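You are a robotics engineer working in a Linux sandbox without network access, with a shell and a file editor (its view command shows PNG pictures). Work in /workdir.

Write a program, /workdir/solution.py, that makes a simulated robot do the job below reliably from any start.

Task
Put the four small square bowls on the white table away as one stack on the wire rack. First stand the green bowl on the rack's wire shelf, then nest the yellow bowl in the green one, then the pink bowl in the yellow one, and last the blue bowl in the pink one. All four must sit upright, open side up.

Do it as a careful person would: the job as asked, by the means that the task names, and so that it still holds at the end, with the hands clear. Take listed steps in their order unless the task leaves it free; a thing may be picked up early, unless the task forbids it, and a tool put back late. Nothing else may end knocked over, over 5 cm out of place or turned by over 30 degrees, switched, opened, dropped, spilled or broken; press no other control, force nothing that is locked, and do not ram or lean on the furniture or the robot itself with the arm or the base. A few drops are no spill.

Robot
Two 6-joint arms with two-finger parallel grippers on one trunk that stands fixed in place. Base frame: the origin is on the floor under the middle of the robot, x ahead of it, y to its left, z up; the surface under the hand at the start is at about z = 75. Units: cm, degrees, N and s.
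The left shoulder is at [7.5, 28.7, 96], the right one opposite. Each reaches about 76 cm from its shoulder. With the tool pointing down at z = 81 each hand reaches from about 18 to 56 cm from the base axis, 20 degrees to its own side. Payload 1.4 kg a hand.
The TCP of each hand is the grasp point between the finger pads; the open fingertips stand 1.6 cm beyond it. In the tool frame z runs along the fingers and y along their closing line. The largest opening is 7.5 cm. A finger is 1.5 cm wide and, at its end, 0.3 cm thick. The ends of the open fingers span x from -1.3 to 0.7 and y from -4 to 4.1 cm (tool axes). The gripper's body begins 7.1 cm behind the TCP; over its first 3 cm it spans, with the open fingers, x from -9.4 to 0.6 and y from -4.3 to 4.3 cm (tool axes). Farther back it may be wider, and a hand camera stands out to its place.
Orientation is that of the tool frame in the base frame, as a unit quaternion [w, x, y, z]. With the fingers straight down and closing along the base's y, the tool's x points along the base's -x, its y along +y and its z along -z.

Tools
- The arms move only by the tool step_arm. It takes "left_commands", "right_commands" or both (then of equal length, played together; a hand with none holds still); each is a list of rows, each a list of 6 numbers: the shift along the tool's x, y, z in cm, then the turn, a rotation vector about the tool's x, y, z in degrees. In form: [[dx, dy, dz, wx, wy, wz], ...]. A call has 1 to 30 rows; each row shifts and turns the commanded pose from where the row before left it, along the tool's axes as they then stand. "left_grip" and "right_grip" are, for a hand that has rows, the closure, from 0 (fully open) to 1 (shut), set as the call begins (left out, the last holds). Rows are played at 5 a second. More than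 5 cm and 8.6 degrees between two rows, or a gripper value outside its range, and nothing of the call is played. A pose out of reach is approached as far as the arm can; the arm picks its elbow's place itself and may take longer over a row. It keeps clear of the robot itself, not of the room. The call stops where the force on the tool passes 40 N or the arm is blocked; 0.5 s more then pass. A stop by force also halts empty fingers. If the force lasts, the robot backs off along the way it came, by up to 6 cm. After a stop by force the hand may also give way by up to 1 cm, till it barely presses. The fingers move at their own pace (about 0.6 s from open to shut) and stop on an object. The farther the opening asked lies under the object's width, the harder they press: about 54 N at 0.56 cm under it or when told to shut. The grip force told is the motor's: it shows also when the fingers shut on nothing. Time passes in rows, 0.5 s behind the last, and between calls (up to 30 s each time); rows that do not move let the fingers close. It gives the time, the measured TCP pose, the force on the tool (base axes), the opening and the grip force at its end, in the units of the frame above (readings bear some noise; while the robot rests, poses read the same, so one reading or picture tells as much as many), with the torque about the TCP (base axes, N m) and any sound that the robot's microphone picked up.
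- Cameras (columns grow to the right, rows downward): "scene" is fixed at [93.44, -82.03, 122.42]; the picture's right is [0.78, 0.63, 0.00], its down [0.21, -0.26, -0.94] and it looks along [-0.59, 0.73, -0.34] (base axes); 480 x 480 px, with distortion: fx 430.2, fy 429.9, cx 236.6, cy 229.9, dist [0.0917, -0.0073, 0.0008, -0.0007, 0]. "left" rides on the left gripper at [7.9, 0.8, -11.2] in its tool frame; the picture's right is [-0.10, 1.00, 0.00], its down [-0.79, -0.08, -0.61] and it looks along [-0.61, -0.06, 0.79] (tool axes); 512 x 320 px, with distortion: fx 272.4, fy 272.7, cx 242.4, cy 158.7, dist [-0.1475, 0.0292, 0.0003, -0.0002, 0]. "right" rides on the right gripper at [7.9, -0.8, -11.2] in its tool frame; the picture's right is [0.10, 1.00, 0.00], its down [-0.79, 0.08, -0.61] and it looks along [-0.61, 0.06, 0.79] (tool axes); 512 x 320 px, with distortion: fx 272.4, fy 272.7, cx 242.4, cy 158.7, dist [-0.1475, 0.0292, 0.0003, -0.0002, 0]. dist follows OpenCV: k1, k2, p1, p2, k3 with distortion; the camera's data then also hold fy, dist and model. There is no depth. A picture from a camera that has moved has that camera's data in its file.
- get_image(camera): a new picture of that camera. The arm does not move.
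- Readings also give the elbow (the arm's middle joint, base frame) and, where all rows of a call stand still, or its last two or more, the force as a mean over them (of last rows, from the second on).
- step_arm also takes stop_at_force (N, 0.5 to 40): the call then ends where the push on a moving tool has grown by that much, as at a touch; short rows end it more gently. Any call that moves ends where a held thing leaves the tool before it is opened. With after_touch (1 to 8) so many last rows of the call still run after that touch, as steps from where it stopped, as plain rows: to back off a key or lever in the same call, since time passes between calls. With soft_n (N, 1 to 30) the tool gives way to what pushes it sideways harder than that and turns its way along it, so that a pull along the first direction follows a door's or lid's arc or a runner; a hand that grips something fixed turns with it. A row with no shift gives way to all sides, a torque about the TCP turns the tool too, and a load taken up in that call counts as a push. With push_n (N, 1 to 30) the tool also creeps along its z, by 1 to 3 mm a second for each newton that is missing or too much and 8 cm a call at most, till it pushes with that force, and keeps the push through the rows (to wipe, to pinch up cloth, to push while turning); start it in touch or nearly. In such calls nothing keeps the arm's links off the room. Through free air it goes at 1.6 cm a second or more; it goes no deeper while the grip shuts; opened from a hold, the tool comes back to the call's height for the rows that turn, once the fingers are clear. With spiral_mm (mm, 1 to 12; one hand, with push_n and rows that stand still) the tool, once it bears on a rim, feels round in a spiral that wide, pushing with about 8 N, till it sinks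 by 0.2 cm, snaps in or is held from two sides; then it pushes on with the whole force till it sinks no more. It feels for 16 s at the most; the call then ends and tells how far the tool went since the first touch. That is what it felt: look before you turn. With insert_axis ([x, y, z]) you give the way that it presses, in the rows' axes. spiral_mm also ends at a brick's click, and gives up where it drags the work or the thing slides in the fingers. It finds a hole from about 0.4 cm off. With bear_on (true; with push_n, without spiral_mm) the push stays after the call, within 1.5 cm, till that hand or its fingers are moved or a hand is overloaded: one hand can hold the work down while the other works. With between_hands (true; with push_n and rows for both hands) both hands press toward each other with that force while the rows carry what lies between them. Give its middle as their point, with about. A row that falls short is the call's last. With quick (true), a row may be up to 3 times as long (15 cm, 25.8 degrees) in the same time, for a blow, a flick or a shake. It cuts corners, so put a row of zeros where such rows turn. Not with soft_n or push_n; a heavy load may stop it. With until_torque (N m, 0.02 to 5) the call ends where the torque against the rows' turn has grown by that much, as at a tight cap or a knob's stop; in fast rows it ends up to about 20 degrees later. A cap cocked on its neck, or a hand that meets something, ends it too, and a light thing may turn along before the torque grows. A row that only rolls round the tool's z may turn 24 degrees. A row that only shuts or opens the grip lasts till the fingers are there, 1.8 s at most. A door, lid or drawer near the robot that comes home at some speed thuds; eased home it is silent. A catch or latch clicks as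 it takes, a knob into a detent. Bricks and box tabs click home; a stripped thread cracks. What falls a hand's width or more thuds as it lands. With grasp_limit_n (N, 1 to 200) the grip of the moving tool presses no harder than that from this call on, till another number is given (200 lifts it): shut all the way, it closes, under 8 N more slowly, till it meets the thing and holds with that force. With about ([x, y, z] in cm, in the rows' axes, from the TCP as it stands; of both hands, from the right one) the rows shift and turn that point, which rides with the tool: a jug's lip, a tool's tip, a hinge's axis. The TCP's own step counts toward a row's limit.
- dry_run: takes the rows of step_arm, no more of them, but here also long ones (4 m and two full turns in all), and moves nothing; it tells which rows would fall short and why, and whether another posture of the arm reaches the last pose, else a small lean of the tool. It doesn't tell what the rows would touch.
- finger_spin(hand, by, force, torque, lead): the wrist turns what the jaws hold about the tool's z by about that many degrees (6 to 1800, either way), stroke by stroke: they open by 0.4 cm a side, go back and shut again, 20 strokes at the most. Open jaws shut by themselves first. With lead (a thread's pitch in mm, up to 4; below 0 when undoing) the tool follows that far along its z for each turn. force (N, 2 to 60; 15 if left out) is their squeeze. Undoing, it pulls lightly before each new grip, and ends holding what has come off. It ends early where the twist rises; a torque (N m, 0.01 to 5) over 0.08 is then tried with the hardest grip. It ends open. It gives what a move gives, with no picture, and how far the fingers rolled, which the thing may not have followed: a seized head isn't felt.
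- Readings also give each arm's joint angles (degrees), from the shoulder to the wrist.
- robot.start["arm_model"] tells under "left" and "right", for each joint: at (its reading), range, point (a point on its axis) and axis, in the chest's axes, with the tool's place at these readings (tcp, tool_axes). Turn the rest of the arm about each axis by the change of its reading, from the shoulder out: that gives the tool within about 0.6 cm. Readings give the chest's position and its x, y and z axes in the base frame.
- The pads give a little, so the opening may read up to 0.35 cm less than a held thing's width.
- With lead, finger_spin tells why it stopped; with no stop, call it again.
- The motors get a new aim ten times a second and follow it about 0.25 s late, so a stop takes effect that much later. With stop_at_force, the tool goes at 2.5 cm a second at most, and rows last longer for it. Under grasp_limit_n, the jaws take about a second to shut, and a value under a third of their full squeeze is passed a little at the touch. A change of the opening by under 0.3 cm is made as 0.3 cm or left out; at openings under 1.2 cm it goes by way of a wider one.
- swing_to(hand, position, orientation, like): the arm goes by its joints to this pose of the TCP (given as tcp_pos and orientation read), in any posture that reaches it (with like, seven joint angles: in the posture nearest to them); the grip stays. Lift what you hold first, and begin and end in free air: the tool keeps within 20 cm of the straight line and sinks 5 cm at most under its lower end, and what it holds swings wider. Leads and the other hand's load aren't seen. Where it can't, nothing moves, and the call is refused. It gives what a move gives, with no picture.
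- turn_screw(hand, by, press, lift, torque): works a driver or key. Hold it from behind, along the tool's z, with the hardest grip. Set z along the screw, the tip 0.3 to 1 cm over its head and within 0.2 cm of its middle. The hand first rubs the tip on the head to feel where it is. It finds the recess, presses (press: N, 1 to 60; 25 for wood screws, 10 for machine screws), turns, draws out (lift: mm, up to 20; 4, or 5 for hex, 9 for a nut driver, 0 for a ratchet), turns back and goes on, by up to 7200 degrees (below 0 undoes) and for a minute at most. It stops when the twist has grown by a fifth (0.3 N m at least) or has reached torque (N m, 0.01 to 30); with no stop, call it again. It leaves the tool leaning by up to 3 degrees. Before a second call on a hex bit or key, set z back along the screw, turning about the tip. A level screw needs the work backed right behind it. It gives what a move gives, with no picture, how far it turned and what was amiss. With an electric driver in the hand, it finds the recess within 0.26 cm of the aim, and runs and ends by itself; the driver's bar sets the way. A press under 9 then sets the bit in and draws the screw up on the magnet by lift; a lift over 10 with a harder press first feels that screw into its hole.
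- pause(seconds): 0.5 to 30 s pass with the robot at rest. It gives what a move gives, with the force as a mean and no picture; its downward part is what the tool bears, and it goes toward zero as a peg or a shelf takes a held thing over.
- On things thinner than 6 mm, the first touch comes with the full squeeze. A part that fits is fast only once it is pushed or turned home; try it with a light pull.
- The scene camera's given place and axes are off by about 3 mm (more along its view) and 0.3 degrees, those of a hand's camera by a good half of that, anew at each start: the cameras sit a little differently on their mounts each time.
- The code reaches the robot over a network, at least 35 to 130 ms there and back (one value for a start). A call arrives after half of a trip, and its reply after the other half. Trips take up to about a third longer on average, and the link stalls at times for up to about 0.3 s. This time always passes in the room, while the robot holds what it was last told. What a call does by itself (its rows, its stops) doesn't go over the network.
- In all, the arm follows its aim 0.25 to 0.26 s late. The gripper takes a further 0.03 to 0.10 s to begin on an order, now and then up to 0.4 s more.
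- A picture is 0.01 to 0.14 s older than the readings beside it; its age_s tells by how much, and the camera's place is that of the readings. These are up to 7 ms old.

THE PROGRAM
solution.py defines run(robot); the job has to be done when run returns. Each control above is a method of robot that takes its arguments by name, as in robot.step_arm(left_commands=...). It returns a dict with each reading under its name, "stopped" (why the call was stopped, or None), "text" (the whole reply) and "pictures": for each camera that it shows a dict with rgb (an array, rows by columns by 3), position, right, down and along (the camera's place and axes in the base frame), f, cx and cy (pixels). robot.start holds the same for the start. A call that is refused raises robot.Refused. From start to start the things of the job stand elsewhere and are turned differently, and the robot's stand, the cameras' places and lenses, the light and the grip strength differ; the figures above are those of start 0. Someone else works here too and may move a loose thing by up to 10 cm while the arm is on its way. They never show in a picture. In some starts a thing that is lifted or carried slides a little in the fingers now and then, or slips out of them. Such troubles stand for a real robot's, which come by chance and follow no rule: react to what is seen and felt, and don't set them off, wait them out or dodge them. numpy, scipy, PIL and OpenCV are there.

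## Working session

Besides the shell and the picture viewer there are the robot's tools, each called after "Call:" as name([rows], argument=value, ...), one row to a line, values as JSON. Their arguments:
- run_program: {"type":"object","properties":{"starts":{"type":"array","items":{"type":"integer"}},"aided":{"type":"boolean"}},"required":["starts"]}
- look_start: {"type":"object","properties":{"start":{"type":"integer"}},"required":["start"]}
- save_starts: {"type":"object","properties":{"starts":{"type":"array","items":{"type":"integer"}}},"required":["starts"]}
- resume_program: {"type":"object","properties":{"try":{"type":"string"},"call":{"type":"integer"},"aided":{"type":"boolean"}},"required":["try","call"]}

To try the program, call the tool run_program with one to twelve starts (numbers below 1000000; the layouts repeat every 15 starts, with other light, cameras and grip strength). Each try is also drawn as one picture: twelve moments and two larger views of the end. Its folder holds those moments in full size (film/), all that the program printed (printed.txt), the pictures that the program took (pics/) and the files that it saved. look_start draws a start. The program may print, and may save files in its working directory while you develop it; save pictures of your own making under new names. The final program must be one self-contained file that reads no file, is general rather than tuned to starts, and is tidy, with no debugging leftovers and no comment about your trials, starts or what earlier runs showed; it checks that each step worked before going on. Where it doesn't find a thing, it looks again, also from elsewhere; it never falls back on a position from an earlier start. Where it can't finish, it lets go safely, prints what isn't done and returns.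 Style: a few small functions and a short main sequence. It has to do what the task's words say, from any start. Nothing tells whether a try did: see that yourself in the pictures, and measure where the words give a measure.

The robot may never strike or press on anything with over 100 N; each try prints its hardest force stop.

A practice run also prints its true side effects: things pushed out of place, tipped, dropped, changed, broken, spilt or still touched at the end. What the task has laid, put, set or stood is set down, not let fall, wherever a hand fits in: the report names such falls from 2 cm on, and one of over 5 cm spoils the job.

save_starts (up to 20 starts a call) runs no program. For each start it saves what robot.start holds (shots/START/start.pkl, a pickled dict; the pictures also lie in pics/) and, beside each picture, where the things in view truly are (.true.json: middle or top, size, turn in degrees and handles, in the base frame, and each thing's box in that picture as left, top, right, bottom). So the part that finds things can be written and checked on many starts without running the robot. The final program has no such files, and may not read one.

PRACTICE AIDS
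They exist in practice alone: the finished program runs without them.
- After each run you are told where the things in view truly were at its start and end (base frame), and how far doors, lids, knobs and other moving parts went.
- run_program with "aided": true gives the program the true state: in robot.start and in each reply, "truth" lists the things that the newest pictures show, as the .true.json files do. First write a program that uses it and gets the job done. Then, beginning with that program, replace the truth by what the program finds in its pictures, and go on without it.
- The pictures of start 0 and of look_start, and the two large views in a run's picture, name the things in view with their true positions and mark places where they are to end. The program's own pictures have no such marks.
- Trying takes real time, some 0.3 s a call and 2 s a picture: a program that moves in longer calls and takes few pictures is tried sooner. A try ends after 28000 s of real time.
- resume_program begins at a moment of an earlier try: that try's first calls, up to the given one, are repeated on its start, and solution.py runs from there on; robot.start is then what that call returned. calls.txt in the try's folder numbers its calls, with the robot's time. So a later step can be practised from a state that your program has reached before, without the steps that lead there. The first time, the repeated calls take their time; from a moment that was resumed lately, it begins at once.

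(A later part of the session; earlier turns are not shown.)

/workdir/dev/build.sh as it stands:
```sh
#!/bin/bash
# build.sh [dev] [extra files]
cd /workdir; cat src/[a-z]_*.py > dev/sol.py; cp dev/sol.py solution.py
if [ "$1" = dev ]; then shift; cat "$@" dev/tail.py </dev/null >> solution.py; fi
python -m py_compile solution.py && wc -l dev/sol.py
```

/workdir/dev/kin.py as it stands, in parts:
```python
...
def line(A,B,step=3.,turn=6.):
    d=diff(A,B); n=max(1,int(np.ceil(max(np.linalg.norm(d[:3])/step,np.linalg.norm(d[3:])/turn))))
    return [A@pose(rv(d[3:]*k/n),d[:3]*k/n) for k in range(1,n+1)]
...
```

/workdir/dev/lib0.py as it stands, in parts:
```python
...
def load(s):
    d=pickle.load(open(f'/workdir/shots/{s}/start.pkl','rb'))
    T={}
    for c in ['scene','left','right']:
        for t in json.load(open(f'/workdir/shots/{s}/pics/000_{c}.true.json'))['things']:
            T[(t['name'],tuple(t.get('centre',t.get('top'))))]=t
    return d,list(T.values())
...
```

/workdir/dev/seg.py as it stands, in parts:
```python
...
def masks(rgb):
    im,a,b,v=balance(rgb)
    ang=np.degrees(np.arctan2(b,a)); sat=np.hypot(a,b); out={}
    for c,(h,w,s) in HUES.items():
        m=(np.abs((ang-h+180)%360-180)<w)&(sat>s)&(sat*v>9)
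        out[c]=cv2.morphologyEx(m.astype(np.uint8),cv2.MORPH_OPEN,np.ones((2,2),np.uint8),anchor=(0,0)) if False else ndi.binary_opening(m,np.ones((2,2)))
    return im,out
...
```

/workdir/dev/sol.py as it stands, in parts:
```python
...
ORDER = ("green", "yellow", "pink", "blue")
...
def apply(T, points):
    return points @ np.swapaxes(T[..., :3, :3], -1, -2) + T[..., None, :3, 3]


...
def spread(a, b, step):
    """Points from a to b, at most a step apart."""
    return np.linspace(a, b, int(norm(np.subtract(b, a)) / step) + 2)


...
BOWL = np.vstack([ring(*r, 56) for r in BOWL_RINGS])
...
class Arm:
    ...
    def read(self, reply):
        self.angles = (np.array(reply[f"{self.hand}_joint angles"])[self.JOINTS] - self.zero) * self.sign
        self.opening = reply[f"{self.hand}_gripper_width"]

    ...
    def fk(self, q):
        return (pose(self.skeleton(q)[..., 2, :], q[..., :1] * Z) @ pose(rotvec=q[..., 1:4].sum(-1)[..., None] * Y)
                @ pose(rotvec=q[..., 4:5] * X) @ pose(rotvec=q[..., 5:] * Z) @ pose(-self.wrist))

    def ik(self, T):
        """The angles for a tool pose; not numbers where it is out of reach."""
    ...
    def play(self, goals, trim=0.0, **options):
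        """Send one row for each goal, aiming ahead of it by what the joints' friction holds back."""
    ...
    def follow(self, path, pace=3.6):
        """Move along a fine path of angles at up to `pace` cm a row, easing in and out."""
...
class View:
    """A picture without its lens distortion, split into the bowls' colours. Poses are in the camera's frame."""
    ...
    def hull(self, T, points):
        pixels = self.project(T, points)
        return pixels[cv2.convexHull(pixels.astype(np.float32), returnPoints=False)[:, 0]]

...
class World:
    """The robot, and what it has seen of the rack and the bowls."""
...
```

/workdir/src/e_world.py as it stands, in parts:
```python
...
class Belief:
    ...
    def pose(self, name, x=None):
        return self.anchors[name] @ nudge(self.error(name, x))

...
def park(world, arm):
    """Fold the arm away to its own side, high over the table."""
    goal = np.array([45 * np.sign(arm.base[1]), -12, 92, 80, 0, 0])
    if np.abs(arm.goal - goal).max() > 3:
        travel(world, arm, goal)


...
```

```bash
cd /workdir; grep -v "^   call" runs/005_start0/log.txt | cut -c1-230 | head -190
```

```text
   settle 0.5 0.28/1.0 -> 0.28/1.0 in 0 slack 5.4 lead [ 0.12 -0.4   0.25 -0.2  -0.25  0.2 ]
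   settle 0.5 0.10/0.5 -> 0.10/0.5 in 0 slack 5.4 lead [-0.12 -0.4   0.25 -0.2  -0.25  0.2 ]
LOOK 0 call 5 scene ['green', 'yellow', 'blue'] cpu 0.5 cal  
       green (51.77 -26.17 75.00 yaw 42.1 tilt 0.0) err [ 0.37  0.23 -0.  ] yaw 0.1 truetilt 0 z [75.0, 79.4] 
       yellow (32.45 4.25 75.00 yaw 26.6 tilt 0.1) err [ 0.56  0.06 -0.  ] yaw 1.6 truetilt 0 z [75.0, 79.4] 
       blue (47.53 -10.50 75.00 yaw 10.8 tilt 0.1) err [ 0.43  0.21 -0.  ] yaw -0.2 truetilt 0 z [75.0, 79.4] 
>> overlook left
   settle 0.5 0.15/0.8 -> 0.15/0.8 in 0 slack 1.9 lead [-0.12  0.4  -0.25  0.2  -0.25  0.2 ]
LOOK 1 call 7 left ['green', 'yellow', 'blue'] cpu 0.2 cal [-0.08 -0.1  -0.05 -0.18 -1.72  2.36  0.11  0.41  0.1 ] [ 0.01  0.02 -0.   -0.04 -0.01  0.06]
       green (51.56 -26.13 75.01 yaw 42.0 tilt 0.0) err [0.16 0.27 0.01] yaw -0.0 truetilt 0 z [75.0, 79.4] 
       yellow (32.03 4.52 74.99 yaw 25.8 tilt 0.1) err [ 0.13  0.32 -0.01] yaw 0.8 truetilt 0 z [75.0, 79.4] 
       blue (47.22 -10.37 75.00 yaw 11.2 tilt 0.0) err [ 0.12  0.33 -0.  ] yaw 0.2 truetilt 0 z [75.0, 79.4] 
>> overlook right
   settle 0.5 0.47/1.2 -> 0.47/1.2 in 0 slack 5.4 lead [ 0.12 -0.4   0.25 -0.2  -0.25  0.2 ]
   settle 0.5 0.22/0.5 -> 0.22/0.5 in 0 slack 1.9 lead [ 0.12  0.4  -0.25  0.2  -0.25  0.2 ]
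LOOK 2 call 10 right ['green', 'yellow', 'blue'] cpu 0.2 cal [-0.23 -0.05 -0.03  0.14  0.85  2.78 -0.18  0.16  0.18] [ 0.01  0.01 -0.01  0.03 -0.    0.07]
       green (51.54 -26.13 75.01 yaw 43.0 tilt 0.0) err [0.14 0.27 0.01] yaw 1.0 truetilt 0 z [75.0, 79.4] 
       yellow (31.96 4.56 74.99 yaw 25.6 tilt 0.3) err [ 0.06  0.37 -0.01] yaw 0.6 truetilt 0 z [75.0, 79.4] 
       blue (47.21 -10.38 75.00 yaw 11.1 tilt 0.0) err [ 0.11  0.32 -0.  ] yaw 0.1 truetilt 0 z [75.0, 79.4] 
>> locate_rack
>> find_rack
<< find_rack ('(68.40 0.80 75.00 yaw 90.0 tilt 0.0)', 0.16) cpu 6.2
>> overlook left
   settle 0.5 0.16/0.4 -> 0.16/0.4 in 0 slack 5.4 lead [-0.12 -0.4   0.25 -0.2  -0.25  0.2 ]
   settle 0.5 0.24/0.6 -> 0.24/0.6 in 0 slack 2.3 lead [-0.12  0.4  -0.25  0.2  -0.25  0.2 ]
LOOK 3 call 13 left ['green'] cpu 0.2 cal [-0.09 -0.15 -0.09 -0.04 -1.96  2.5  -0.12  0.36  0.16] [ 0.05 -0.01 -0.    0.05  0.06  0.07]
       green (51.55 -26.11 75.01 yaw 42.9 tilt 0.0) err [0.15 0.28 0.01] yaw 0.9 truetilt 0 z [75.0, 79.4] 
>> find_rack
<< find_rack ('(68.40 0.80 75.00 yaw 90.0 tilt 0.0)', 0.49) cpu 8.0
>> locate pink
   settle 0.5 0.47/1.2 -> 0.47/1.2 in 0 slack 5.4 lead [ 0.12 -0.4   0.25 -0.2  -0.25  0.2 ]
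LOOK 4 call 15 scene ['green', 'yellow', 'blue'] cpu 0.2 cal  
       green (51.55 -26.09 75.01 yaw 42.8 tilt 0.0) err [0.15 0.31 0.01] yaw 0.8 truetilt 0 z [75.0, 79.4] 
       yellow (31.96 4.63 74.99 yaw 25.6 tilt 0.4) err [ 0.06  0.45 -0.01] yaw 0.6 truetilt 0 z [75.0, 79.4] 
       blue (47.23 -10.32 75.00 yaw 11.0 tilt 0.1) err [0.12 0.38 0.  ] yaw 0.0 truetilt 0 z [75.0, 79.4] 
>> overlook left
   settle 0.5 0.30/0.9 -> 0.30/0.9 in 0 slack 1.9 lead [-0.12  0.4  -0.25  0.2  -0.25  0.2 ]
LOOK 5 call 17 left ['blue', 'pink'] cpu 0.3 cal [ 0.11 -0.1  -0.11 -0.08 -1.67  2.69 -0.13  0.46  0.24] [ 0.01  0.   -0.05  0.13 -0.07  0.01]
       pink (45.55 11.58 75.00 yaw 69.8 tilt 0.0) err [ 0.06  0.58 -0.  ] yaw -0.2 truetilt 0 z [75.0, 79.4] 
       blue (47.24 -10.30 75.00 yaw 11.0 tilt 0.0) err [ 0.14  0.39 -0.  ] yaw -0.0 truetilt 0 z [75.0, 79.4] 
>> shelf_spot
<< shelf_spot ('(64.20 0.80 89.90 yaw 90.0 tilt 0.0)', '(-0.00 4.20 14.90 yaw 0.0 tilt 0.0)') cpu 0.7
>> choose green
<< choose ('right', (array([-1., 50.]), np.int64(2)), False) cpu 0.0
>> pick right green
   settle 0.5 0.59/1.5 -> 0.49/1.9 in 4 slack 5.4 lead [-0.06 -0.01 -0.53 -0.28 -1.5  -0.2 ]
   settle 0.5 0.11/0.1 -> 0.11/0.1 in 0 slack 9.2 lead [ 0.12  0.4   0.25 -0.2   0.25  0.2 ]
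LOOK 6 call 25 right ['green'] cpu 0.1 cal [ 0.19 -0.12 -0.09  0.31  1.01  3.41 -0.12  0.32  0.17] [ 0.09  0.03 -0.04 -0.06  0.1   0.05]
       green (51.59 -26.08 75.01 yaw 42.7 tilt 0.1) err [0.19 0.32 0.01] yaw 0.7 truetilt 0 z [75.0, 79.4] 
   settle 0.12 0.22/0.2 -> 0.07/0.1 in 1 slack 9.8 lead [-0.29  0.7  -0.56 -0.43  0.   -0.51]
LOOK 7 call 28 right ['green'] cpu 0.1 cal [ 0.31 -0.08 -0.06  0.36  1.08  3.55 -0.1   0.4   0.19] [ 0.14  0.05 -0.04 -0.04  0.09 -0.01]
       green (51.60 -26.09 75.02 yaw 42.6 tilt 0.2) err [0.2  0.31 0.02] yaw 0.6 truetilt 0 z [75.0, 79.4] 
   settle 0.12 0.10/0.3 -> 0.10/0.3 in 0 slack 10.7 lead [-0.29  0.7  -0.56 -0.43 -0.25 -0.51]
LOOK 8 call 30 right ['green'] cpu 0.1 cal [ 0.34 -0.08  0.01  0.45  1.16  3.62 -0.05  0.48  0.26] [ 0.06  0.08 -0.06  0.04  0.06 -0.02]
       green (51.59 -26.11 75.02 yaw 42.8 tilt 0.3) err [0.19 0.3  0.02] yaw 0.8 truetilt 0 z [75.0, 79.4] 
   settle 0.12 0.14/0.1 -> 0.10/0.2 in 1 slack 10.6 lead [ 0.12  0.51 -0.03  0.2  -0.02 -0.15]
   settle 0.5 0.44/0.6 -> 0.44/0.6 in 0 slack 10.2 lead [ 0.12 -0.4   0.25  0.2   0.25  0.2 ]
LOOK 9 call 35 right ['green'] cpu 0.1 cal [ 0.34 -0.08  0.01  0.45  1.16  3.62 -0.05  0.48  0.26] [0. 0. 0. 0. 0. 0.]
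       green (49.78 -26.61 79.39 yaw 42.1 tilt 3.5) err [0.28 0.38 0.19] yaw 1.1 truetilt 3 z [79.0, 83.8] inhand change [ 0.15 -0.01  0.14 -2.27  0.42  1.86]
>> place right
   settle 0.5 0.37/0.6 -> 0.37/0.6 in 0 slack 3.8 lead [ 0.12  0.4  -0.25  0.2  -0.25 -0.2 ]
LOOK 10 call 37 right ['green'] cpu 0.1 cal [ 0.34 -0.08  0.01  0.45  1.16  3.62 -0.05  0.48  0.26] [0. 0. 0. 0. 0. 0.]
       green (62.40 0.13 94.62 yaw 88.8 tilt 0.9) err [0.14 0.84 0.42] yaw -0.2 truetilt 1 z [94.1, 98.7] inhand change [-0.11  0.04  0.11 -0.82  0.02 -0.68]
   settle 0.12 0.24/0.6 -> 0.20/0.3 in 4 slack 4.1 lead [-0.21 -0.   -0.34  0.2  -0.31  0.32]
LOOK 11 call 43 right ['green'] cpu 0.1 cal [ 0.34 -0.08  0.01  0.45  1.16  3.62 -0.05  0.48  0.26] [0. 0. 0. 0. 0. 0.]
       green (63.59 0.48 91.53 yaw 90.0 tilt 0.7) err [0.3  0.5  0.53] yaw 0.0 truetilt 0 z [91.0, 95.4] inhand change [ 0.03 -0.01  0.06 -0.36 -0.13  0.22]
   settle 0.12 0.46/0.3 -> 0.54/1.2 in 4 slack 4.3 lead [-0.19  0.9   0.57  1.24  0.23 -0.59]
>> let_go right
   settle 0.5 0.87/1.1 -> 0.34/0.4 in 1 slack 7.6 lead [ 0.25 -0.59 -0.25 -0.2   0.11  0.25]
LOOK 12 call 52 right ['green'] cpu 0.1 cal [ 0.38 -0.05  0.03  0.42  1.14  3.62 -0.06  0.47  0.28] [ 0.01  0.    0.01 -0.01  0.01 -0.02]
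       green (64.21 0.76 90.21 yaw 78.3 tilt 1.2) err [0.42 0.92 0.31] yaw -2.7 truetilt 0 z [89.9, 94.3] 
>> choose yellow
<< choose ('right', (array([ 1., 55.]), np.int64(2)), False) cpu 0.0
>> pick right yellow
   settle 0.5 0.15/0.2 -> 0.15/0.2 in 0 slack 8.3 lead [ 0.18 -0.34  0.25 -0.2  -0.25 -0.2 ]
LOOK 13 call 55 right ['yellow', 'pink'] cpu 0.1 cal [ 0.32 -0.34 -0.04  0.58  1.43  3.52 -0.13  0.61 -0.01] [ 0.41  0.03 -0.06  0.08  0.26 -0.15]
       yellow (31.87 4.85 75.01 yaw 25.4 tilt 0.3) err [-0.03  0.66  0.01] yaw 0.4 truetilt 0 z [75.0, 79.4] 
       pink (45.48 11.74 74.98 yaw 69.6 tilt 0.1) err [-0.02  0.73 -0.02] yaw -0.4 truetilt 0 z [75.0, 79.4] 
   settle 0.12 0.18/0.1 -> 0.04/0.1 in 3 slack 8.9 lead [-0.26 -0.08 -0.5  -0.2  -0.45  0.2 ]
LOOK 14 call 60 right ['yellow', 'pink'] cpu 0.1 cal [ 0.42 -0.38 -0.01  0.62  1.53  3.55 -0.1   0.59 -0.04] [ 0.24  0.05 -0.03 -0.13  0.22 -0.17]
       yellow (31.82 4.93 75.02 yaw 25.4 tilt 0.3) err [-0.08  0.74  0.02] yaw 0.4 truetilt 0 z [75.0, 79.4] 
       pink (45.47 11.77 74.97 yaw 69.3 tilt 0.3) err [-0.03  0.76 -0.03] yaw -0.7 truetilt 0 z [75.0, 79.4] 
   settle 0.12 0.19/0.6 -> 0.07/0.3 in 2 slack 9.5 lead [-0.12  0.28  0.25  0.05 -0.25 -0.15]
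LOOK 15 call 64 right ['yellow', 'pink'] cpu 0.1 cal [ 0.44 -0.4   0.02  0.68  1.53  3.55 -0.07  0.59 -0.05] [ 0.22  0.01 -0.04 -0.04  0.09 -0.05]
       yellow (31.77 4.99 75.02 yaw 25.4 tilt 0.3) err [-0.12  0.79  0.02] yaw 0.4 truetilt 0 z [75.0, 79.4] 
       pink (45.42 11.77 74.97 yaw 69.6 tilt 0.3) err [-0.07  0.76 -0.03] yaw -0.4 truetilt 0 z [75.0, 79.4] 
   settle 0.12 0.05/0.3 -> 0.05/0.3 in 0 slack 9.5 lead [ 0.12  0.19  0.25 -0.2   0.03  0.14]
   settle 0.5 0.33/0.7 -> 0.33/0.7 in 0 slack 9.4 lead [-0.12 -0.4   0.24  0.2  -0.25 -0.2 ]
LOOK 16 call 68 right ['pink', 'yellow'] cpu 0.1 cal [ 0.45 -0.46  0.08  0.69  1.58  3.61 -0.05  0.61 -0.09] [ 0.19  0.06  0.07 -0.    0.05  0.19]
       yellow (30.31 3.71 79.27 yaw 23.8 tilt 4.3) err [-0.13  0.85  0.06] yaw 0.8 truetilt 4 z [78.9, 83.9] inhand change [ 0.12 -0.1  -0.    0.67  0.77 -3.53]
       pink (45.40 11.78 74.97 yaw 70.6 tilt 0.3) err [-0.09  0.77 -0.03] yaw 0.6 truetilt 0 z [75.0, 79.4] 
>> place right
   settle 0.5 0.17/0.4 -> 0.17/0.4 in 0 slack 2.8 lead [ 0.12  0.4  -0.25 -0.2   0.25  0.2 ]
LOOK 17 call 70 right ['green', 'pink', 'yellow'] cpu 0.1 cal [ 0.4  -0.2  -0.03  0.61  1.53  3.4   0.05  0.65 -0.03] [ 0.2  -0.07  0.01 -0.16  0.11 -0.18]
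       green (63.89 0.56 90.04 yaw 80.8 tilt 0.3) err [0.08 0.76 0.14] yaw -0.2 truetilt 0 z [89.9, 94.3] 
       yellow (63.37 -0.06 97.19 yaw -11.9 tilt 1.3) err [0.04 0.99 0.09] yaw 1.1 truetilt 1 z [97.0, 101.6] inhand change [-0.03  0.01 -0.19 -0.72  0.57 -0.  ]
       pink (45.59 11.95 74.99 yaw 70.3 tilt 0.2) err [ 0.1   0.95 -0.01] yaw 0.3 truetilt 0 z [75.0, 79.4] 
   settle 0.12 0.21/0.7 -> 0.20/0.3 in 4 slack 3.1 lead [ 0.12  0.01  0.14 -0.07 -0.52 -0.27]
LOOK 18 call 76 right ['green', 'pink', 'yellow'] cpu 0.1 cal [ 0.41 -0.03 -0.05  0.49  1.54  3.37  0.05  0.61  0.03] [ 0.2  -0.07 -0.01 -0.03  0.12 -0.08]
       green (63.89 0.63 89.97 yaw 80.9 tilt 0.4) err [0.08 0.82 0.07] yaw -0.1 truetilt 0 z [89.9, 94.3] 
       yellow (63.38 0.45 94.02 yaw -9.6 tilt 0.7) err [0.06 1.03 0.02] yaw 0.4 truetilt 0 z [94.0, 98.5] inhand change [-0.02 -0.   -0.09 -0.65  0.24  0.01]
       pink (45.61 11.92 74.99 yaw 70.2 tilt 0.1) err [ 0.11  0.92 -0.01] yaw 0.2 truetilt 0 z [75.0, 79.4] 
   settle 0.12 0.38/0.4 -> 0.29/0.5 in 4 slack 3.0 lead [-0.15 -1.02 -0.29  0.28 -0.25 -0.2 ]
>> let_go right
   settle 0.5 0.28/0.1 -> 0.28/0.1 in 0 slack 4.2 lead [-0.15 -1.02  0.25  0.28 -0.25 -0.2 ]
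LOOK 19 call 84 right ['yellow'] cpu 0.3 cal [ 0.29 -0.03 -0.    0.41  1.55  3.36  0.41  0.63  0.04] [ 0.01 -0.13 -0.    0.09  0.   -0.04]
       yellow (62.78 0.81 91.35 yaw -4.6 tilt 4.5) err [0.66 0.71 0.25] yaw -0.6 truetilt 5 z [90.7, 95.9] 
>> choose pink
<< choose ('right', (array([-1., 50.]), np.int64(2)), False) cpu 0.0
>> pick right pink
   settle 0.5 0.15/0.3 -> 0.15/0.3 in 0 slack 10.8 lead [ 0.12  0.4   0.25 -0.2   0.25  0.2 ]
LOOK 20 call 87 right ['pink', 'blue'] cpu 0.2 cal [ 0.31  0.11 -0.09  0.29  1.43  3.37  0.39  0.55  0.03] [ 0.16  0.01  0.02 -0.12  0.24 -0.01]
       pink (46.07 11.89 75.00 yaw 70.0 tilt 0.1) err [ 0.57  0.89 -0.  ] yaw 0.0 truetilt 0 z [75.0, 79.4] 
       blue (47.64 -10.07 75.00 yaw 10.6 tilt 0.1) err [ 0.54  0.63 -0.  ] yaw -0.4 truetilt 0 z [75.0, 79.4] 
   settle 0.12 0.45/0.4 -> 0.22/0.3 in 4 slack 11.0 lead [ 0.12 -0.79  0.46 -0.23  0.09  0.21]
LOOK 21 call 93 right ['pink', 'blue'] cpu 0.1 cal [ 0.33  0.22 -0.16  0.22  1.34  3.35  0.38  0.49  0.04] [ 0.16 -0.    0.06 -0.1   0.26 -0.07]
       pink (46.09 11.91 75.00 yaw 70.0 tilt 0.2) err [ 0.58  0.9  -0.  ] yaw 0.0 truetilt 0 z [75.0, 79.4] 
       blue (47.65 -10.08 75.00 yaw 10.4 tilt 0.3) err [ 0.55  0.61 -0.  ] yaw -0.6 truetilt 0 z [75.0, 79.4] 
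   settle 0.12 0.33/0.3 -> 0.09/0.3 in 4 slack 11.2 lead [-0.05  0.09  0.27 -0.99  0.01 -0.2 ]
LOOK 22 call 99 right ['pink', 'blue'] cpu 0.1 cal [ 0.36  0.32 -0.25  0.2   1.29  3.35  0.37  0.44  0.04] [ 0.22  0.12 -0.05 -0.08  0.34 -0.05]
       pink (46.11 11.89 75.00 yaw 70.0 tilt 0.3) err [ 0.61  0.88 -0.  ] yaw 0.0 truetilt 0 z [75.0, 79.4] 
       blue (47.67 -10.09 75.00 yaw 10.3 tilt 0.4) err [0.57 0.59 0.  ] yaw -0.7 truetilt 0 z [75.0, 79.4] 
   settle 0.12 0.28/0.6 -> 0.06/0.1 in 4 slack 11.3 lead [-0.15 -0.86  0.7  -0.61 -0.25  0.  ]
   settle 0.5 0.64/1.1 -> 0.24/0.4 in 1 slack 11.3 lead [-0.12 -1.1  -0.19 -0.4   0.25 -0.04]
LOOK 23 call 108 right ['blue', 'pink'] cpu 0.1 cal [ 0.36  0.35 -0.29  0.19  1.29  3.36  0.36  0.44  0.04] [ 0.09  0.07 -0.   -0.02  0.08  0.1 ]
       pink (45.11 10.31 79.71 yaw 69.7 tilt 2.9) err [0.74 0.92 0.11] yaw 0.7 truetilt 3 z [79.4, 84.2] inhand change [ 0.12 -0.02  0.   -1.9  -0.01  2.21]
       blue (47.68 -10.10 75.00 yaw 10.5 tilt 0.4) err [0.58 0.59 0.  ] yaw -0.5 truetilt 0 z [75.0, 79.4] 
>> place right
   settle 0.5 0.21/0.6 -> 0.21/0.6 in 0 slack 3.0 lead [-0.12  0.4  -0.25 -0.2  -0.25 -0.2 ]
LOOK 24 call 110 right ['green', 'yellow', 'pink'] cpu 0.1 cal [ 0.37  0.37 -0.21  0.08  1.32  3.41  0.38  0.45  0.08] [-0.24  0.06  0.   -0.14 -0.24  0.13]
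       green (63.71 0.67 89.85 yaw 81.4 tilt 1.5) err [ 1.35  0.61 -0.05] yaw -4.6 truetilt 0 z [89.9, 94.3] 
       yellow (63.73 0.69 90.95 yaw 81.4 tilt 1.5) err [ 1.48  0.63 -0.15] yaw -4.6 truetilt 5 z [90.7, 95.9] 
       pink (62.70 -0.28 98.58 yaw 82.7 tilt 0.9) err [0.81 0.25 0.28] yaw 2.7 truetilt 1 z [98.2, 102.7] inhand change [ 0.11  0.11  0.34  0.28 -0.81  1.95]
   settle 0.12 0.32/0.7 -> 0.27/0.6 in 4 slack 3.2 lead [-0.04  0.14  0.03 -0.53 -0.25  0.27]
LOOK 25 call 116 right [] cpu 0.3 cal [ 0.37  0.37 -0.21  0.08  1.32  3.41  0.38  0.45  0.08] [0. 0. 0. 0. 0. 0.]
!! TROUBLE in place the pink bowl is no longer in the hand
Traceback (most recent call last):
  File "solution.py", line 932, in run
    try: _run(Spy(robot))
         ~~~~^^^^^^^^^^^^
  File "solution.py", line 857, in run
    place(world, arm, lambda: next_goal(world, spot) if stopover is None else stopover)
    ~~~~~^^^^^^^^^^^^^^^^^^^^^^^^^^^^^^^^^^^^^^^^^^^^^^^^^^^^^^^^^^^^^^^^^^^^^^^^^^^^^^
  File "solution.py", line 917, in g
    try: r = f(*a, **k)
             ~^^^^^^^^^
  File "solution.py", line 828, in place
    raise Trouble(f"the {colour} bowl is no longer in the hand")
<run_path>.Trouble: the pink bowl is no longer in the hand
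```

View /workdir/runs/005_start0/film.png

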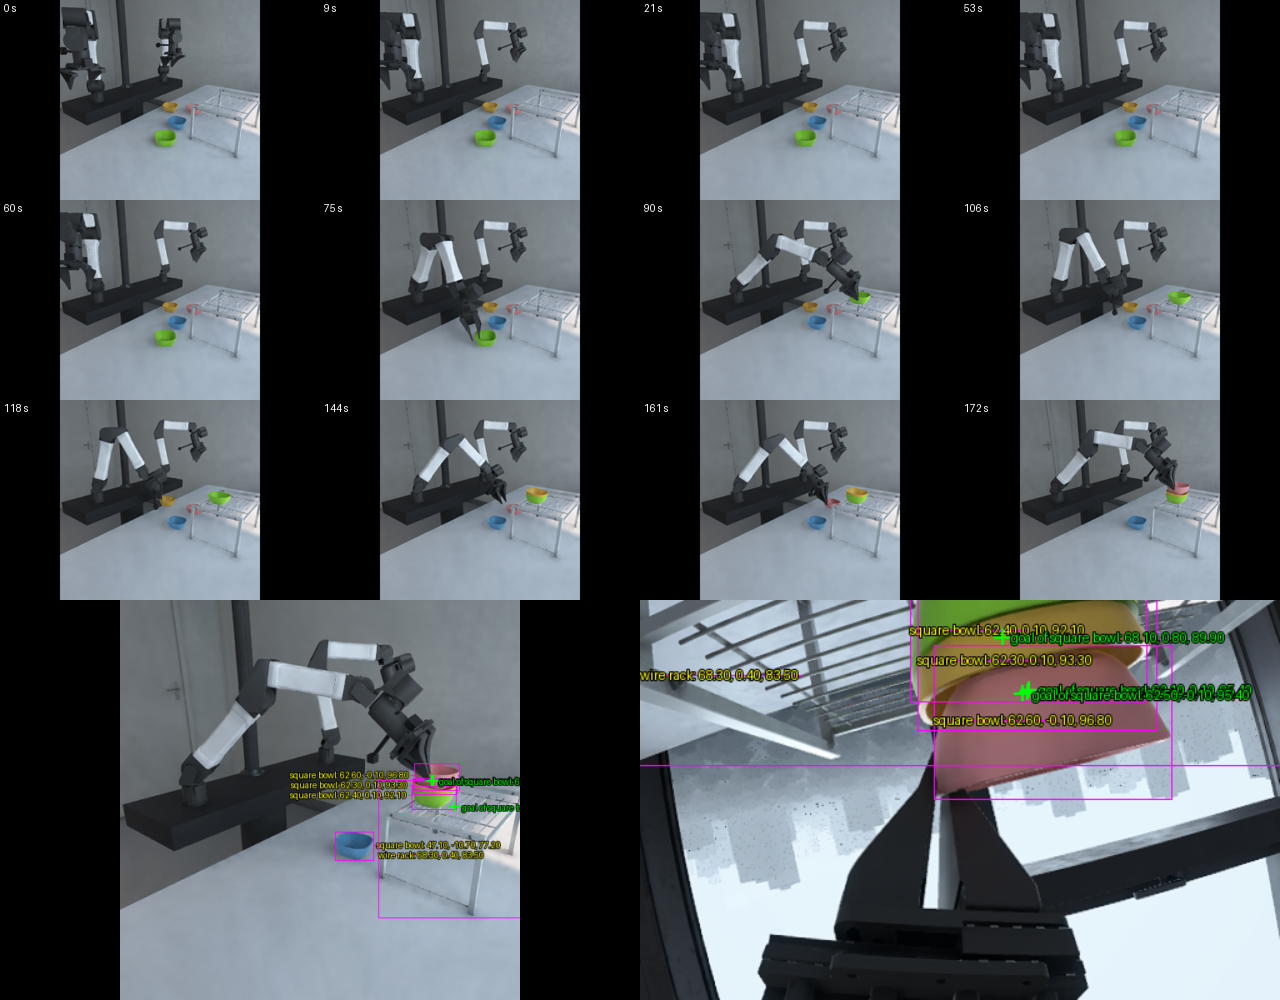

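```bash
cd /workdir; grep -E "^   call (4[4-9]|5[01]|7[7-9]|8[0-3]|3[1-4]|8[8-9]|9[0-8]) " runs/005_start0/log.txt | cut -c1-200
cat > dev/show.py <<'EOF'
import sys,pickle; sys.path.insert(0,'dev')
from sol import *
from PIL import Image, ImageDraw
class R:
    def __init__(s,st): s.start=st
def load_run(run):
    st,log=pickle.load(open(f'runs/{run}/log.pkl','rb')); return World(R(st)),log
def view_of(w,L):
    arm={a.hand:a for a in w.arms}.get(L['hand'])
    if arm: arm.angles,arm.opening=L['angles'],L['opening']
    return View(L['pic'],w.casts[L['hand'] or 'scene'],arm)
if __name__=='__main__':
    w,log=load_run(sys.argv[1]); tiles=[]; masks='m' in sys.argv
    for i in [int(a) for a in sys.argv[2:] if a!='m']:
        L=log[i]; v=view_of(w,L); im=np.clip(v.image,0,255).astype(np.uint8); im[~v.clear]=im[~v.clear]//2+np.uint8([0,0,50])
        if masks:
            for c,col in zip(ORDER,[(0,255,0),(255,220,0),(255,100,200),(0,120,255)]): im[v.masks[c]]=col
        im=Image.fromarray(im); D=ImageDraw.Draw(im)
        for c,P in L['poses'].items():
            T=inv(L['camera'])@P
            if apply(T,BOWL)[:,2].min()>1: h=v.hull(T,BOWL); D.line(np.vstack([h,h[:1]]).ravel().tolist(),fill='white' if c in L['seen'] else 'red')
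        D.text((4,4),f"{i} {L['hand']} {L['seen']}",fill='red'); tiles.append(im)
    W,H=max(t.size[0] for t in tiles),max(t.size[1] for t in tiles); n=2 if len(tiles)<=4 else 3; M=Image.new('RGB',(W*n,H*((len(tiles)+n-1)//n)))
    for i,t in enumerate(tiles): M.paste(t,(W*(i%n),H*(i//n)))
    M.save('dev/z.png')
EOF
python dev/show.py 005_start0 2 8 12 17 18 19 23 24 25
```

```text
   call 31 right 2 rows t 74.6 tcp [48.08, -29.52, 78.52] F [0.1, 1.2, 2.1] w 2.98 0.1  
   call 32 right 1 rows t 75.3 tcp [48.04, -29.38, 78.48] F [-0.3, -1.0, 0.8] w 2.98 0.0  
   call 33 right 3 rows t 76.7 tcp [48.25, -29.31, 78.68] F [0.9, -0.3, 1.6] w 0.25 54.1  
   call 34 right 7 rows t 78.7 tcp [46.45, -29.56, 83.0] F [2.4, 0.0, -1.4] w 0.25 54.1  
   call 44 right 4 rows t 90.2 tcp [63.93, -4.25, 93.7] F [0.0, 1.0, 1.1] w 0.25 54.0  
   call 45 right 1 rows t 91.0 tcp [64.22, -4.15, 93.66] F [-5.7, -2.5, 0.7] w 0.25 54.3  
   call 46 right 1 rows t 91.8 tcp [64.35, -4.05, 93.65] F [-1.1, -0.4, 3.1] w 0.25 53.9  
   call 47 right 1 rows t 92.5 tcp [64.44, -4.08, 93.62] F [-5.9, -3.4, 0.9] w 0.25 54.3  
   call 48 right 1 rows t 93.3 tcp [64.44, -4.03, 93.63] F [-6.3, -3.3, -0.4] w 0.25 54.1  
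   call 49 right 3 rows t 95.1 tcp [63.79, -4.33, 92.8] F [-1.3, -0.3, 1.6] w 3.04 0.1  
   call 50 right 8 rows t 97.2 tcp [58.91, -5.89, 96.43] F [-0.1, 0.0, -1.4] w 3.04 0.1  
   call 51 right 1 rows t 98.0 tcp [58.98, -5.6, 96.95] F [2.3, 0.4, -2.0] w 3.04 0.1  
   call 77 right 4 rows t 129.2 tcp [59.29, 0.09, 96.63] F [-3.7, -2.1, 0.2] w 0.29 53.8  
   call 78 right 1 rows t 130.0 tcp [59.79, 0.09, 96.36] F [-12.8, -4.0, -3.4] w 0.29 53.9  
   call 79 right 1 rows t 130.7 tcp [59.78, 0.11, 96.16] F [4.3, 2.3, -0.5] w 0.29 53.9  
   call 80 right 1 rows t 131.5 tcp [59.54, 0.12, 96.14] F [1.3, 0.5, -2.6] w 0.29 53.6  
   call 81 right 1 rows t 132.3 tcp [59.52, 0.02, 96.24] F [3.3, 0.6, -1.6] w 0.29 54.2  
   call 82 right 3 rows t 133.6 tcp [59.61, 0.09, 96.65] F [2.3, 0.1, -1.7] w 2.98 0.0  
   call 83 right 8 rows t 135.8 tcp [57.8, -4.66, 100.28] F [3.6, 0.8, -0.9] w 2.98 0.0  
   call 88 right 4 rows t 145.6 tcp [40.88, 7.84, 81.37] F [-3.1, -3.2, 1.9] w 2.98 0.1  
   call 89 right 1 rows t 146.3 tcp [41.04, 7.6, 80.89] F [-0.7, -3.9, 0.6] w 2.98 0.0  
   call 90 right 1 rows t 147.1 tcp [41.02, 7.75, 80.99] F [2.7, 3.7, -2.2] w 2.98 0.1  
   call 91 right 1 rows t 147.9 tcp [40.99, 7.43, 80.76] F [1.8, 4.7, -0.9] w 2.98 0.1  
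   call 92 right 1 rows t 148.6 tcp [40.88, 7.54, 80.8] F [1.0, 2.4, -1.4] w 2.98 0.0  
   call 94 right 5 rows t 150.4 tcp [43.61, 7.38, 79.24] F [-5.5, -6.9, 3.5] w 2.98 0.1  
   call 95 right 1 rows t 151.2 tcp [43.84, 7.5, 79.17] F [-1.3, -1.6, 1.8] w 2.98 0.0  
   call 96 right 1 rows t 151.9 tcp [43.64, 7.22, 78.78] F [0.2, 1.2, 2.7] w 2.98 0.0  
   call 97 right 1 rows t 152.7 tcp [43.6, 7.04, 78.72] F [-2.2, -3.9, 0.5] w 2.98 0.1  
   call 98 right 1 rows t 153.4 tcp [43.81, 7.31, 78.91] F [2.0, 4.8, -1.9] w 2.98 0.0  
```

View /workdir/dev/z.png

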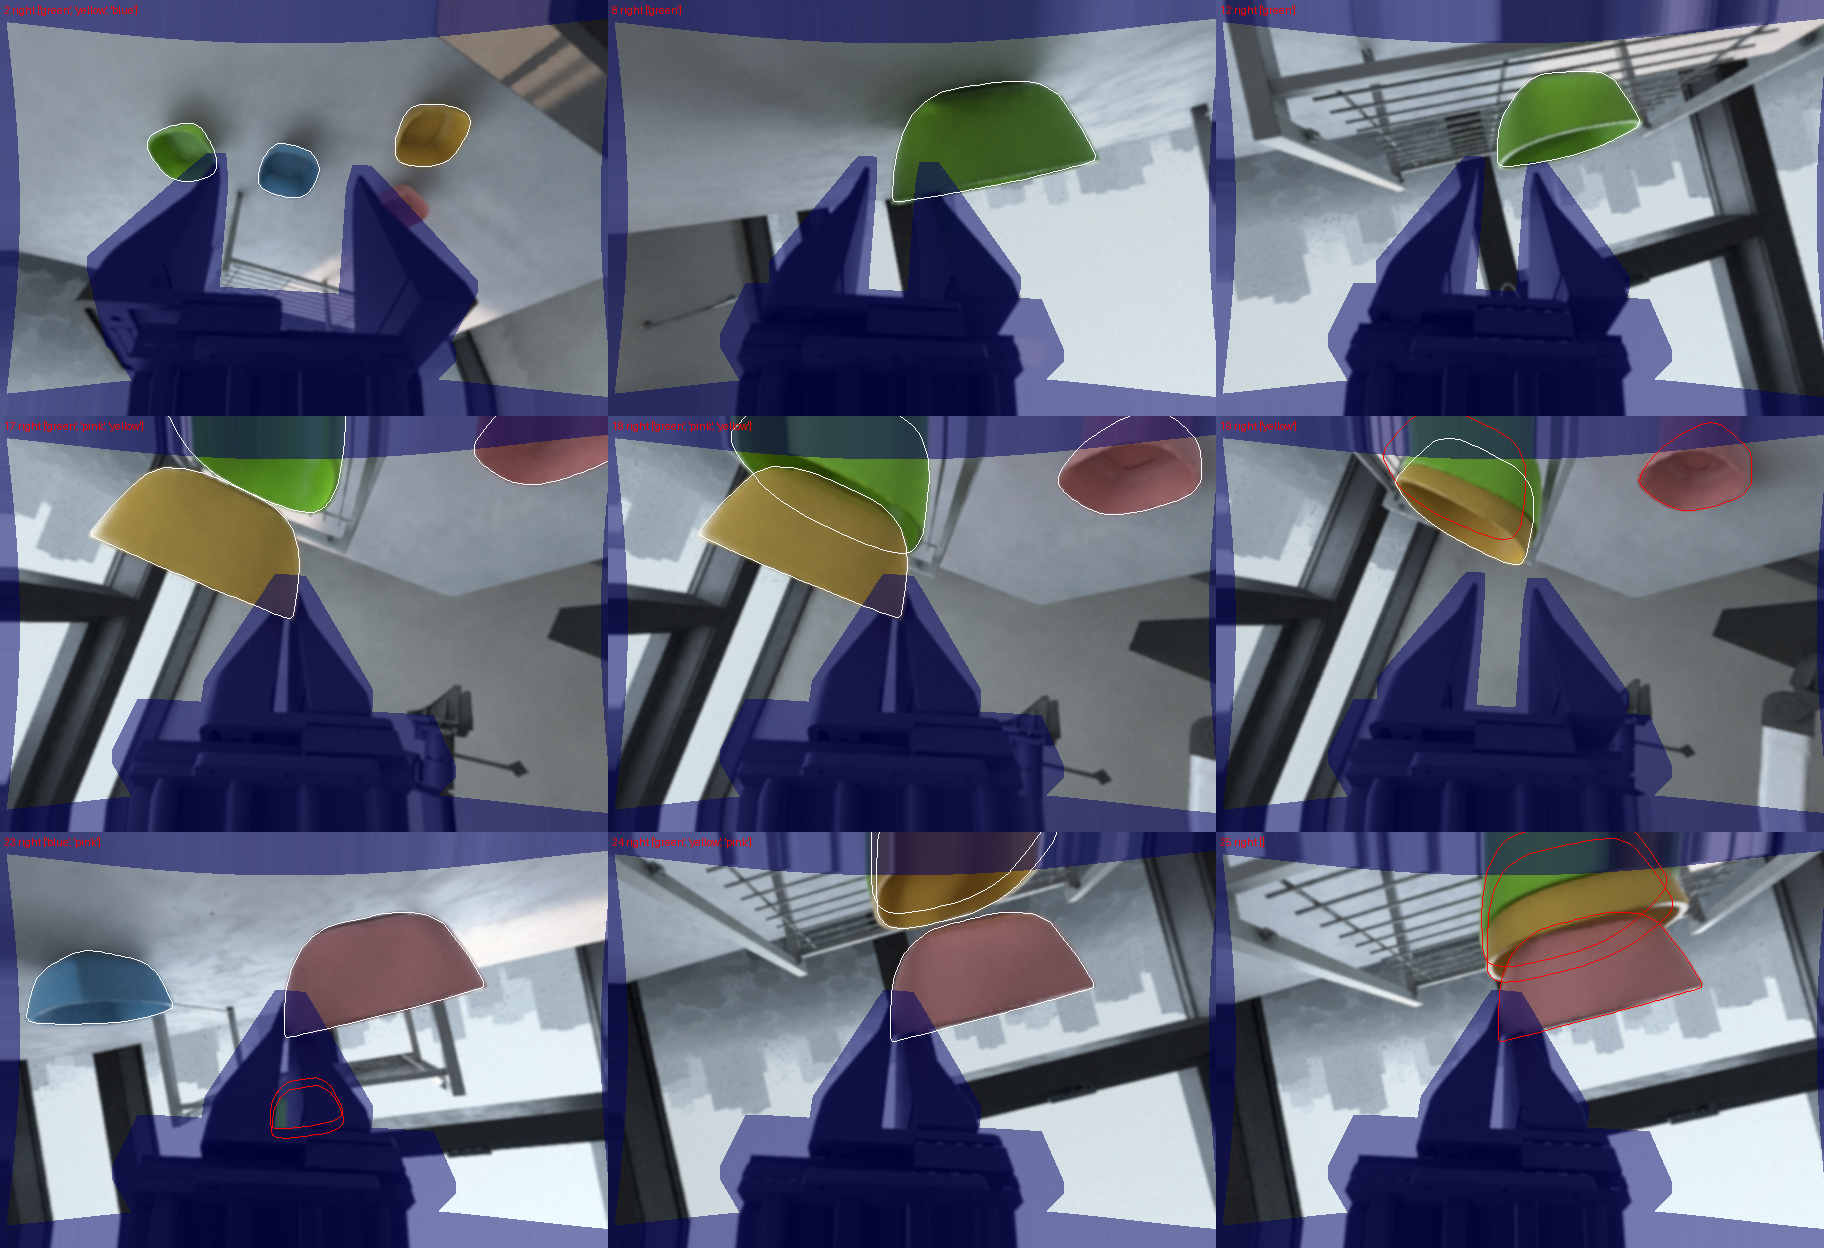

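```bash
cd /workdir; cat > dev/x1.py <<'EOF'

def run(robot):
    world = World(robot); out = []
    for arm in world.arms:
        arm.follow(arm.ik(pose(np.linspace(0, max(99 - arm.fk(arm.goal)[2, 3], 0), 10)[:, None] * Z) @ arm.fk(arm.goal))); park(world, arm)
    for arm, q in ((world.arms[1], np.array([10, 35, 45, 40, 10, 20.])), (world.arms[0], np.array([-10, 10, 80, 50, -10, -20.]))):
        arm.FRICTION = np.zeros(6); arm.lead = np.zeros(6)
        arm.follow(spread(arm.goal, q, 1)); rec = []
        def note(tag): rec.append((tag, arm.goal - q, arm.angles - q))
        note('arrive')
        for i in range(3): arm.read(robot.pause(seconds=1)); note('pause')
        for j in (None, 1, 2):
          for d in [.25] * 7 + [-.25] * 12 + [.25] * 5:
            arm.play([arm.goal + d * (np.ones(6) if j is None else np.eye(6)[j])]); note('step')
            if j is None and abs(abs(arm.goal[0] - q[0]) - 1.25) < .01: arm.read(robot.pause(seconds=2)); note('pause')
        out.append(rec); park(world, arm)
    pickle.dump(out, open('id.pkl', 'wb'))
EOF
dev/build.sh dev dev/x1.py
```

```text
863 dev/sol.py
```

Call:
run_program(starts=[0,4])

```text
start 0: the program ran to its end; ended at 92 s after 85 calls; force stops 0; side effects: none; picture: runs/006_start0/film.png
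truly, at the start (base frame, cm): square bowl middle [51.4, -26.4, 77.2], turned -48.0 degrees; wire rack top [68.1, 0.8, 89.9], turned -90.0 degrees; square bowl middle [31.9, 4.2, 77.2], turned 115.0 degrees; square bowl middle [45.5, 11.0, 77.2], turned -20.0 degrees; yellow bowl top [31.9, 4.2, 75.4], turned 115.0 degrees; square bowl middle [47.1, -10.7, 77.2], turned -169.0 degrees; pink bowl top [45.5, 11.0, 75.4], turned -20.0 degrees
truly, at the end (base frame, cm): square bowl middle [51.4, -26.4, 77.2], turned -48.0 degrees; wire rack top [68.1, 0.8, 89.9], turned -90.0 degrees; square bowl middle [31.9, 4.2, 77.2], turned 115.0 degrees; green bowl top [51.4, -26.4, 75.4], turned -48.0 degrees; square bowl middle [45.5, 11.0, 77.2], turned -20.0 degrees; yellow bowl top [31.9, 4.2, 75.4], turned 115.0 degrees; square bowl middle [47.1, -10.7, 77.2], turned -169.0 degrees; pink bowl top [45.5, 11.0, 75.4], turned -20.0 degrees; wire rack middle [68.3, 0.4, 83.5], turned -90.0 degrees
   self.play(np.stack([np.interp(way[-1] * t * t * (3 - 2 * t), way, joint) for joint in path.T], 1))
    ~~~~~~~~~^^^^^^^^^^^^^^^^^^^^^^^^^^^^^^^^^^^^^^^^^^^^^^^^^^^^^^^^^^^^^^^^^^^^^^^^^^^^^^^^^^^^^^^^^
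  File "solution.py", line 207, in play
    raise Trouble(f"the {self.hand} arm was stopped ({reply['stopped'] or 'it fell short'})")
<run_path>.Trouble: the left arm was stopped (it fell short)

looks 0 cpu 0 t 92.4

start 4: the program ran to its end; ended at 91 s after 85 calls; force stops 0; side effects: none; picture: runs/006_start4/film.png
truly, at the start (base frame, cm): square bowl middle [31.3, -52.3, 77.2], turned 176.0 degrees; wire rack top [58.7, -37.6, 89.9], turned -135.0 degrees; square bowl middle [30.5, -7.0, 77.2], turned 31.0 degrees; green bowl top [31.3, -52.3, 75.4], turned 176.0 degrees; square bowl middle [49.0, -12.8, 77.2], turned 22.0 degrees; yellow bowl top [30.5, -7.0, 75.4], turned 31.0 degrees; square bowl middle [35.7, -26.5, 77.2], turned -122.0 degrees; pink bowl top [49.0, -12.8, 75.4], turned 22.0 degrees; wire rack middle [58.6, -38.0, 83.5], turned -135.0 degrees
truly, at the end (base frame, cm): square bowl middle [31.3, -52.3, 77.2], turned 176.0 degrees; wire rack top [58.7, -37.6, 89.9], turned -135.0 degrees; square bowl middle [30.5, -7.0, 77.2], turned 31.0 degrees; green bowl top [31.3, -52.3, 75.4], turned 176.0 degrees; square bowl middle [49.0, -12.8, 77.2], turned 22.0 degrees; yellow bowl top [30.5, -7.0, 75.4], turned 31.0 degrees; square bowl middle [35.7, -26.5, 77.2], turned -122.0 degrees; pink bowl top [49.0, -12.8, 75.4], turned 22.0 degrees; wire rack middle [58.6, -38.0, 83.5], turned -135.0 degrees
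   self.play(np.stack([np.interp(way[-1] * t * t * (3 - 2 * t), way, joint) for joint in path.T], 1))
    ~~~~~~~~~^^^^^^^^^^^^^^^^^^^^^^^^^^^^^^^^^^^^^^^^^^^^^^^^^^^^^^^^^^^^^^^^^^^^^^^^^^^^^^^^^^^^^^^^^
  File "solution.py", line 207, in play
    raise Trouble(f"the {self.hand} arm was stopped ({reply['stopped'] or 'it fell short'})")
<run_path>.Trouble: the left arm was stopped (it fell short)

looks 0 cpu 0 t 91.4
```

```bash
cd /workdir; tail -22 runs/006_start0/log.txt | cut -c1-200 | head -12; tail -5 runs/006_start0/calls.txt | cut -c1-300; grep "^   call" runs/006_start0/log.txt | sed -n '5,82p' | awk '{print $2,$9,$10,$11}' | paste - - - - 
```

```text
   call 79 right 1 rows t 79.9 tcp [66.15, -20.94, 107.9] F [3.9, 1.1, 3.2] w 7.5 0.1  
   call 80 right 1 rows t 80.7 tcp [66.11, -20.92, 107.27] F [4.5, 0.8, 1.7] w 7.5 0.1  
   call 81 right 1 rows t 81.5 tcp [66.07, -20.99, 107.19] F [2.5, 1.4, 1.0] w 7.5 0.0  
   call 82 right 1 rows t 82.2 tcp [66.03, -20.92, 107.16] F [7.1, 1.2, 4.1] w 7.5 0.1  
   call 83 right 1 rows t 83.1 tcp [65.97, -20.95, 106.76] F [-5.1, -1.0, -2.0] w 7.5 0.0  
   call 84 right 24 rows t 88.5 tcp [24.01, -48.01, 102.24] F [2.6, -1.3, 2.9] w 7.5 0.0  
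   settle 0.5 0.14/0.6 -> 0.14/0.6 in 0 slack 5.4 lead [0. 0. 0. 0. 0. 0.]
   call 85 left 17 rows t 92.4 tcp [49.25, 24.06, 100.83] F [-3.8, 1.1, -0.7] w 7.5 0.1  
Traceback (most recent call last):
  File "solution.py", line 949, in run
    try: _run(Spy(robot))
         ~~~~^^^^^^^^^^^^
81 81.5 s step_arm
82 82.2 s step_arm
83 83.1 s step_arm
84 88.5 s step_arm
85 92.4 s step_arm
5 [65.77, -21.1, 107.04]	9 [65.87, -20.92, 106.9]	10 [65.84, -20.66, 106.63]	11 [65.8, -20.44, 106.05]
12 [65.78, -20.36, 105.45]	13 [65.67, -20.14, 105.3]	15 [65.51, -19.91, 104.75]	16 [65.36, -19.78, 103.94]
17 [65.37, -19.87, 104.0]	18 [65.37, -20.0, 104.05]	20 [65.49, -20.0, 104.27]	21 [65.65, -20.08, 104.61]
22 [65.77, -20.25, 105.02]	23 [65.94, -20.36, 105.26]	24 [66.08, -20.63, 105.7]	25 [66.15, -20.85, 106.05]
26 [66.23, -21.08, 106.85]	27 [66.4, -21.37, 107.41]	28 [66.43, -21.42, 107.94]	29 [66.51, -21.66, 108.68]
31 [66.39, -21.63, 108.43]	32 [66.35, -21.49, 108.31]	33 [66.25, -21.43, 108.12]	34 [66.14, -21.32, 107.49]
35 [65.98, -21.1, 107.0]	36 [65.95, -21.1, 106.93]	37 [65.9, -21.04, 106.85]	38 [65.94, -21.04, 106.74]
39 [66.11, -21.04, 106.25]	40 [66.14, -20.99, 106.25]	41 [66.17, -20.99, 106.06]	42 [66.18, -20.99, 105.49]
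43 [66.23, -21.09, 105.58]	44 [66.24, -20.97, 105.66]	45 [66.27, -21.02, 105.92]	46 [66.25, -21.0, 105.87]
47 [66.26, -21.13, 105.89]	48 [66.18, -21.0, 105.83]	49 [66.17, -21.04, 105.81]	50 [66.12, -21.08, 106.08]
51 [66.02, -21.08, 106.55]	52 [65.97, -21.02, 106.55]	53 [65.93, -20.99, 106.65]	54 [65.88, -21.03, 107.02]
55 [65.88, -21.01, 107.02]	56 [65.96, -21.02, 106.99]	57 [65.9, -21.05, 106.93]	58 [65.91, -21.03, 106.93]
59 [65.89, -21.0, 106.94]	60 [65.9, -21.0, 106.97]	61 [65.88, -21.0, 106.75]	62 [65.8, -20.99, 106.69]
63 [65.73, -21.07, 106.6]	64 [65.7, -21.03, 106.27]	65 [65.62, -21.09, 105.46]	66 [65.57, -21.12, 105.39]
67 [65.59, -21.04, 105.73]	68 [65.64, -21.06, 105.81]	69 [65.71, -20.99, 106.28]	70 [65.78, -21.05, 106.51]
71 [65.84, -21.06, 106.78]	72 [65.87, -21.0, 106.96]	73 [65.9, -21.13, 107.15]	74 [65.95, -21.05, 107.4]
75 [66.08, -20.97, 107.49]	76 [66.08, -20.97, 107.46]	77 [66.12, -20.92, 107.74]	78 [66.11, -20.95, 107.92]
79 [66.15, -20.94, 107.9]	80 [66.11, -20.92, 107.27]	81 [66.07, -20.99, 107.19]	82 [66.03, -20.92, 107.16]
83 [65.97, -20.95, 106.76]	84 [24.01, -48.01, 102.24]	85 [49.25, 24.06, 100.83]	
```

```bash
cd /workdir; cat > dev/t13.py <<'EOF'
import sys,time; sys.path.insert(0,'dev')
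from show import *
np.set_printoptions(precision=2,suppress=True,linewidth=200)
w,log=load_run('006_start0'); A=w.arms[0]
print(A.fk(np.array([-10, 10, 80, 50, -10, -20.])), A.sign, A.zero, w.arms[1].sign,w.arms[1].zero)
print(w.arms[1].fk(np.array([10, 35, 45, 40, 10, 20.])))
EOF
python dev/t13.py; tail -c 600 runs/006_start0/log.txt; grep "^   call" runs/006_start4/log.txt | tail -2
```

```text
[[ -0.73  -0.2    0.65  49.65]
 [ -0.21   0.98   0.06  23.73]
 [ -0.65  -0.09  -0.75 100.93]
 [  0.     0.     0.     1.  ]] [-1.  1.  1.  1.  1. -1.] [ -0.01  -0.    13.76 -13.76  89.24   0.  ] [1. 1. 1. 1. 1. 1.] [  0.01  -0.02  13.77 -13.76  90.    -0.01]
[[ -0.47   0.15   0.87  66.03]
 [  0.26   0.97  -0.02 -20.83]
 [ -0.84   0.21  -0.49 106.41]
 [  0.     0.     0.     1.  ]]
))
         ~~~~^^^^^^^^^^^^
  File "solution.py", line 871, in run
    arm.follow(spread(arm.goal, q, 1)); rec = []
    ~~~~~~~~~~^^^^^^^^^^^^^^^^^^^^^^^^
  File "solution.py", line 216, in follow
    self.play(np.stack([np.interp(way[-1] * t * t * (3 - 2 * t), way, joint) for joint in path.T], 1))
    ~~~~~~~~~^^^^^^^^^^^^^^^^^^^^^^^^^^^^^^^^^^^^^^^^^^^^^^^^^^^^^^^^^^^^^^^^^^^^^^^^^^^^^^^^^^^^^^^^^
  File "solution.py", line 207, in play
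    raise Trouble(f"the {self.hand} arm was stopped ({reply['stopped'] or 'it fell short'})")
<run_path>.Trouble: the left arm was stopped (it fell short)

   call 84 right 24 rows t 87.4 tcp [24.07, -48.03, 102.34] F [2.8, -2.9, 2.9] w 7.5 0.1  
   call 85 left 17 rows t 91.4 tcp [49.22, 24.16, 100.74] F [-4.2, 2.4, -1.5] w 7.5 0.0  
```

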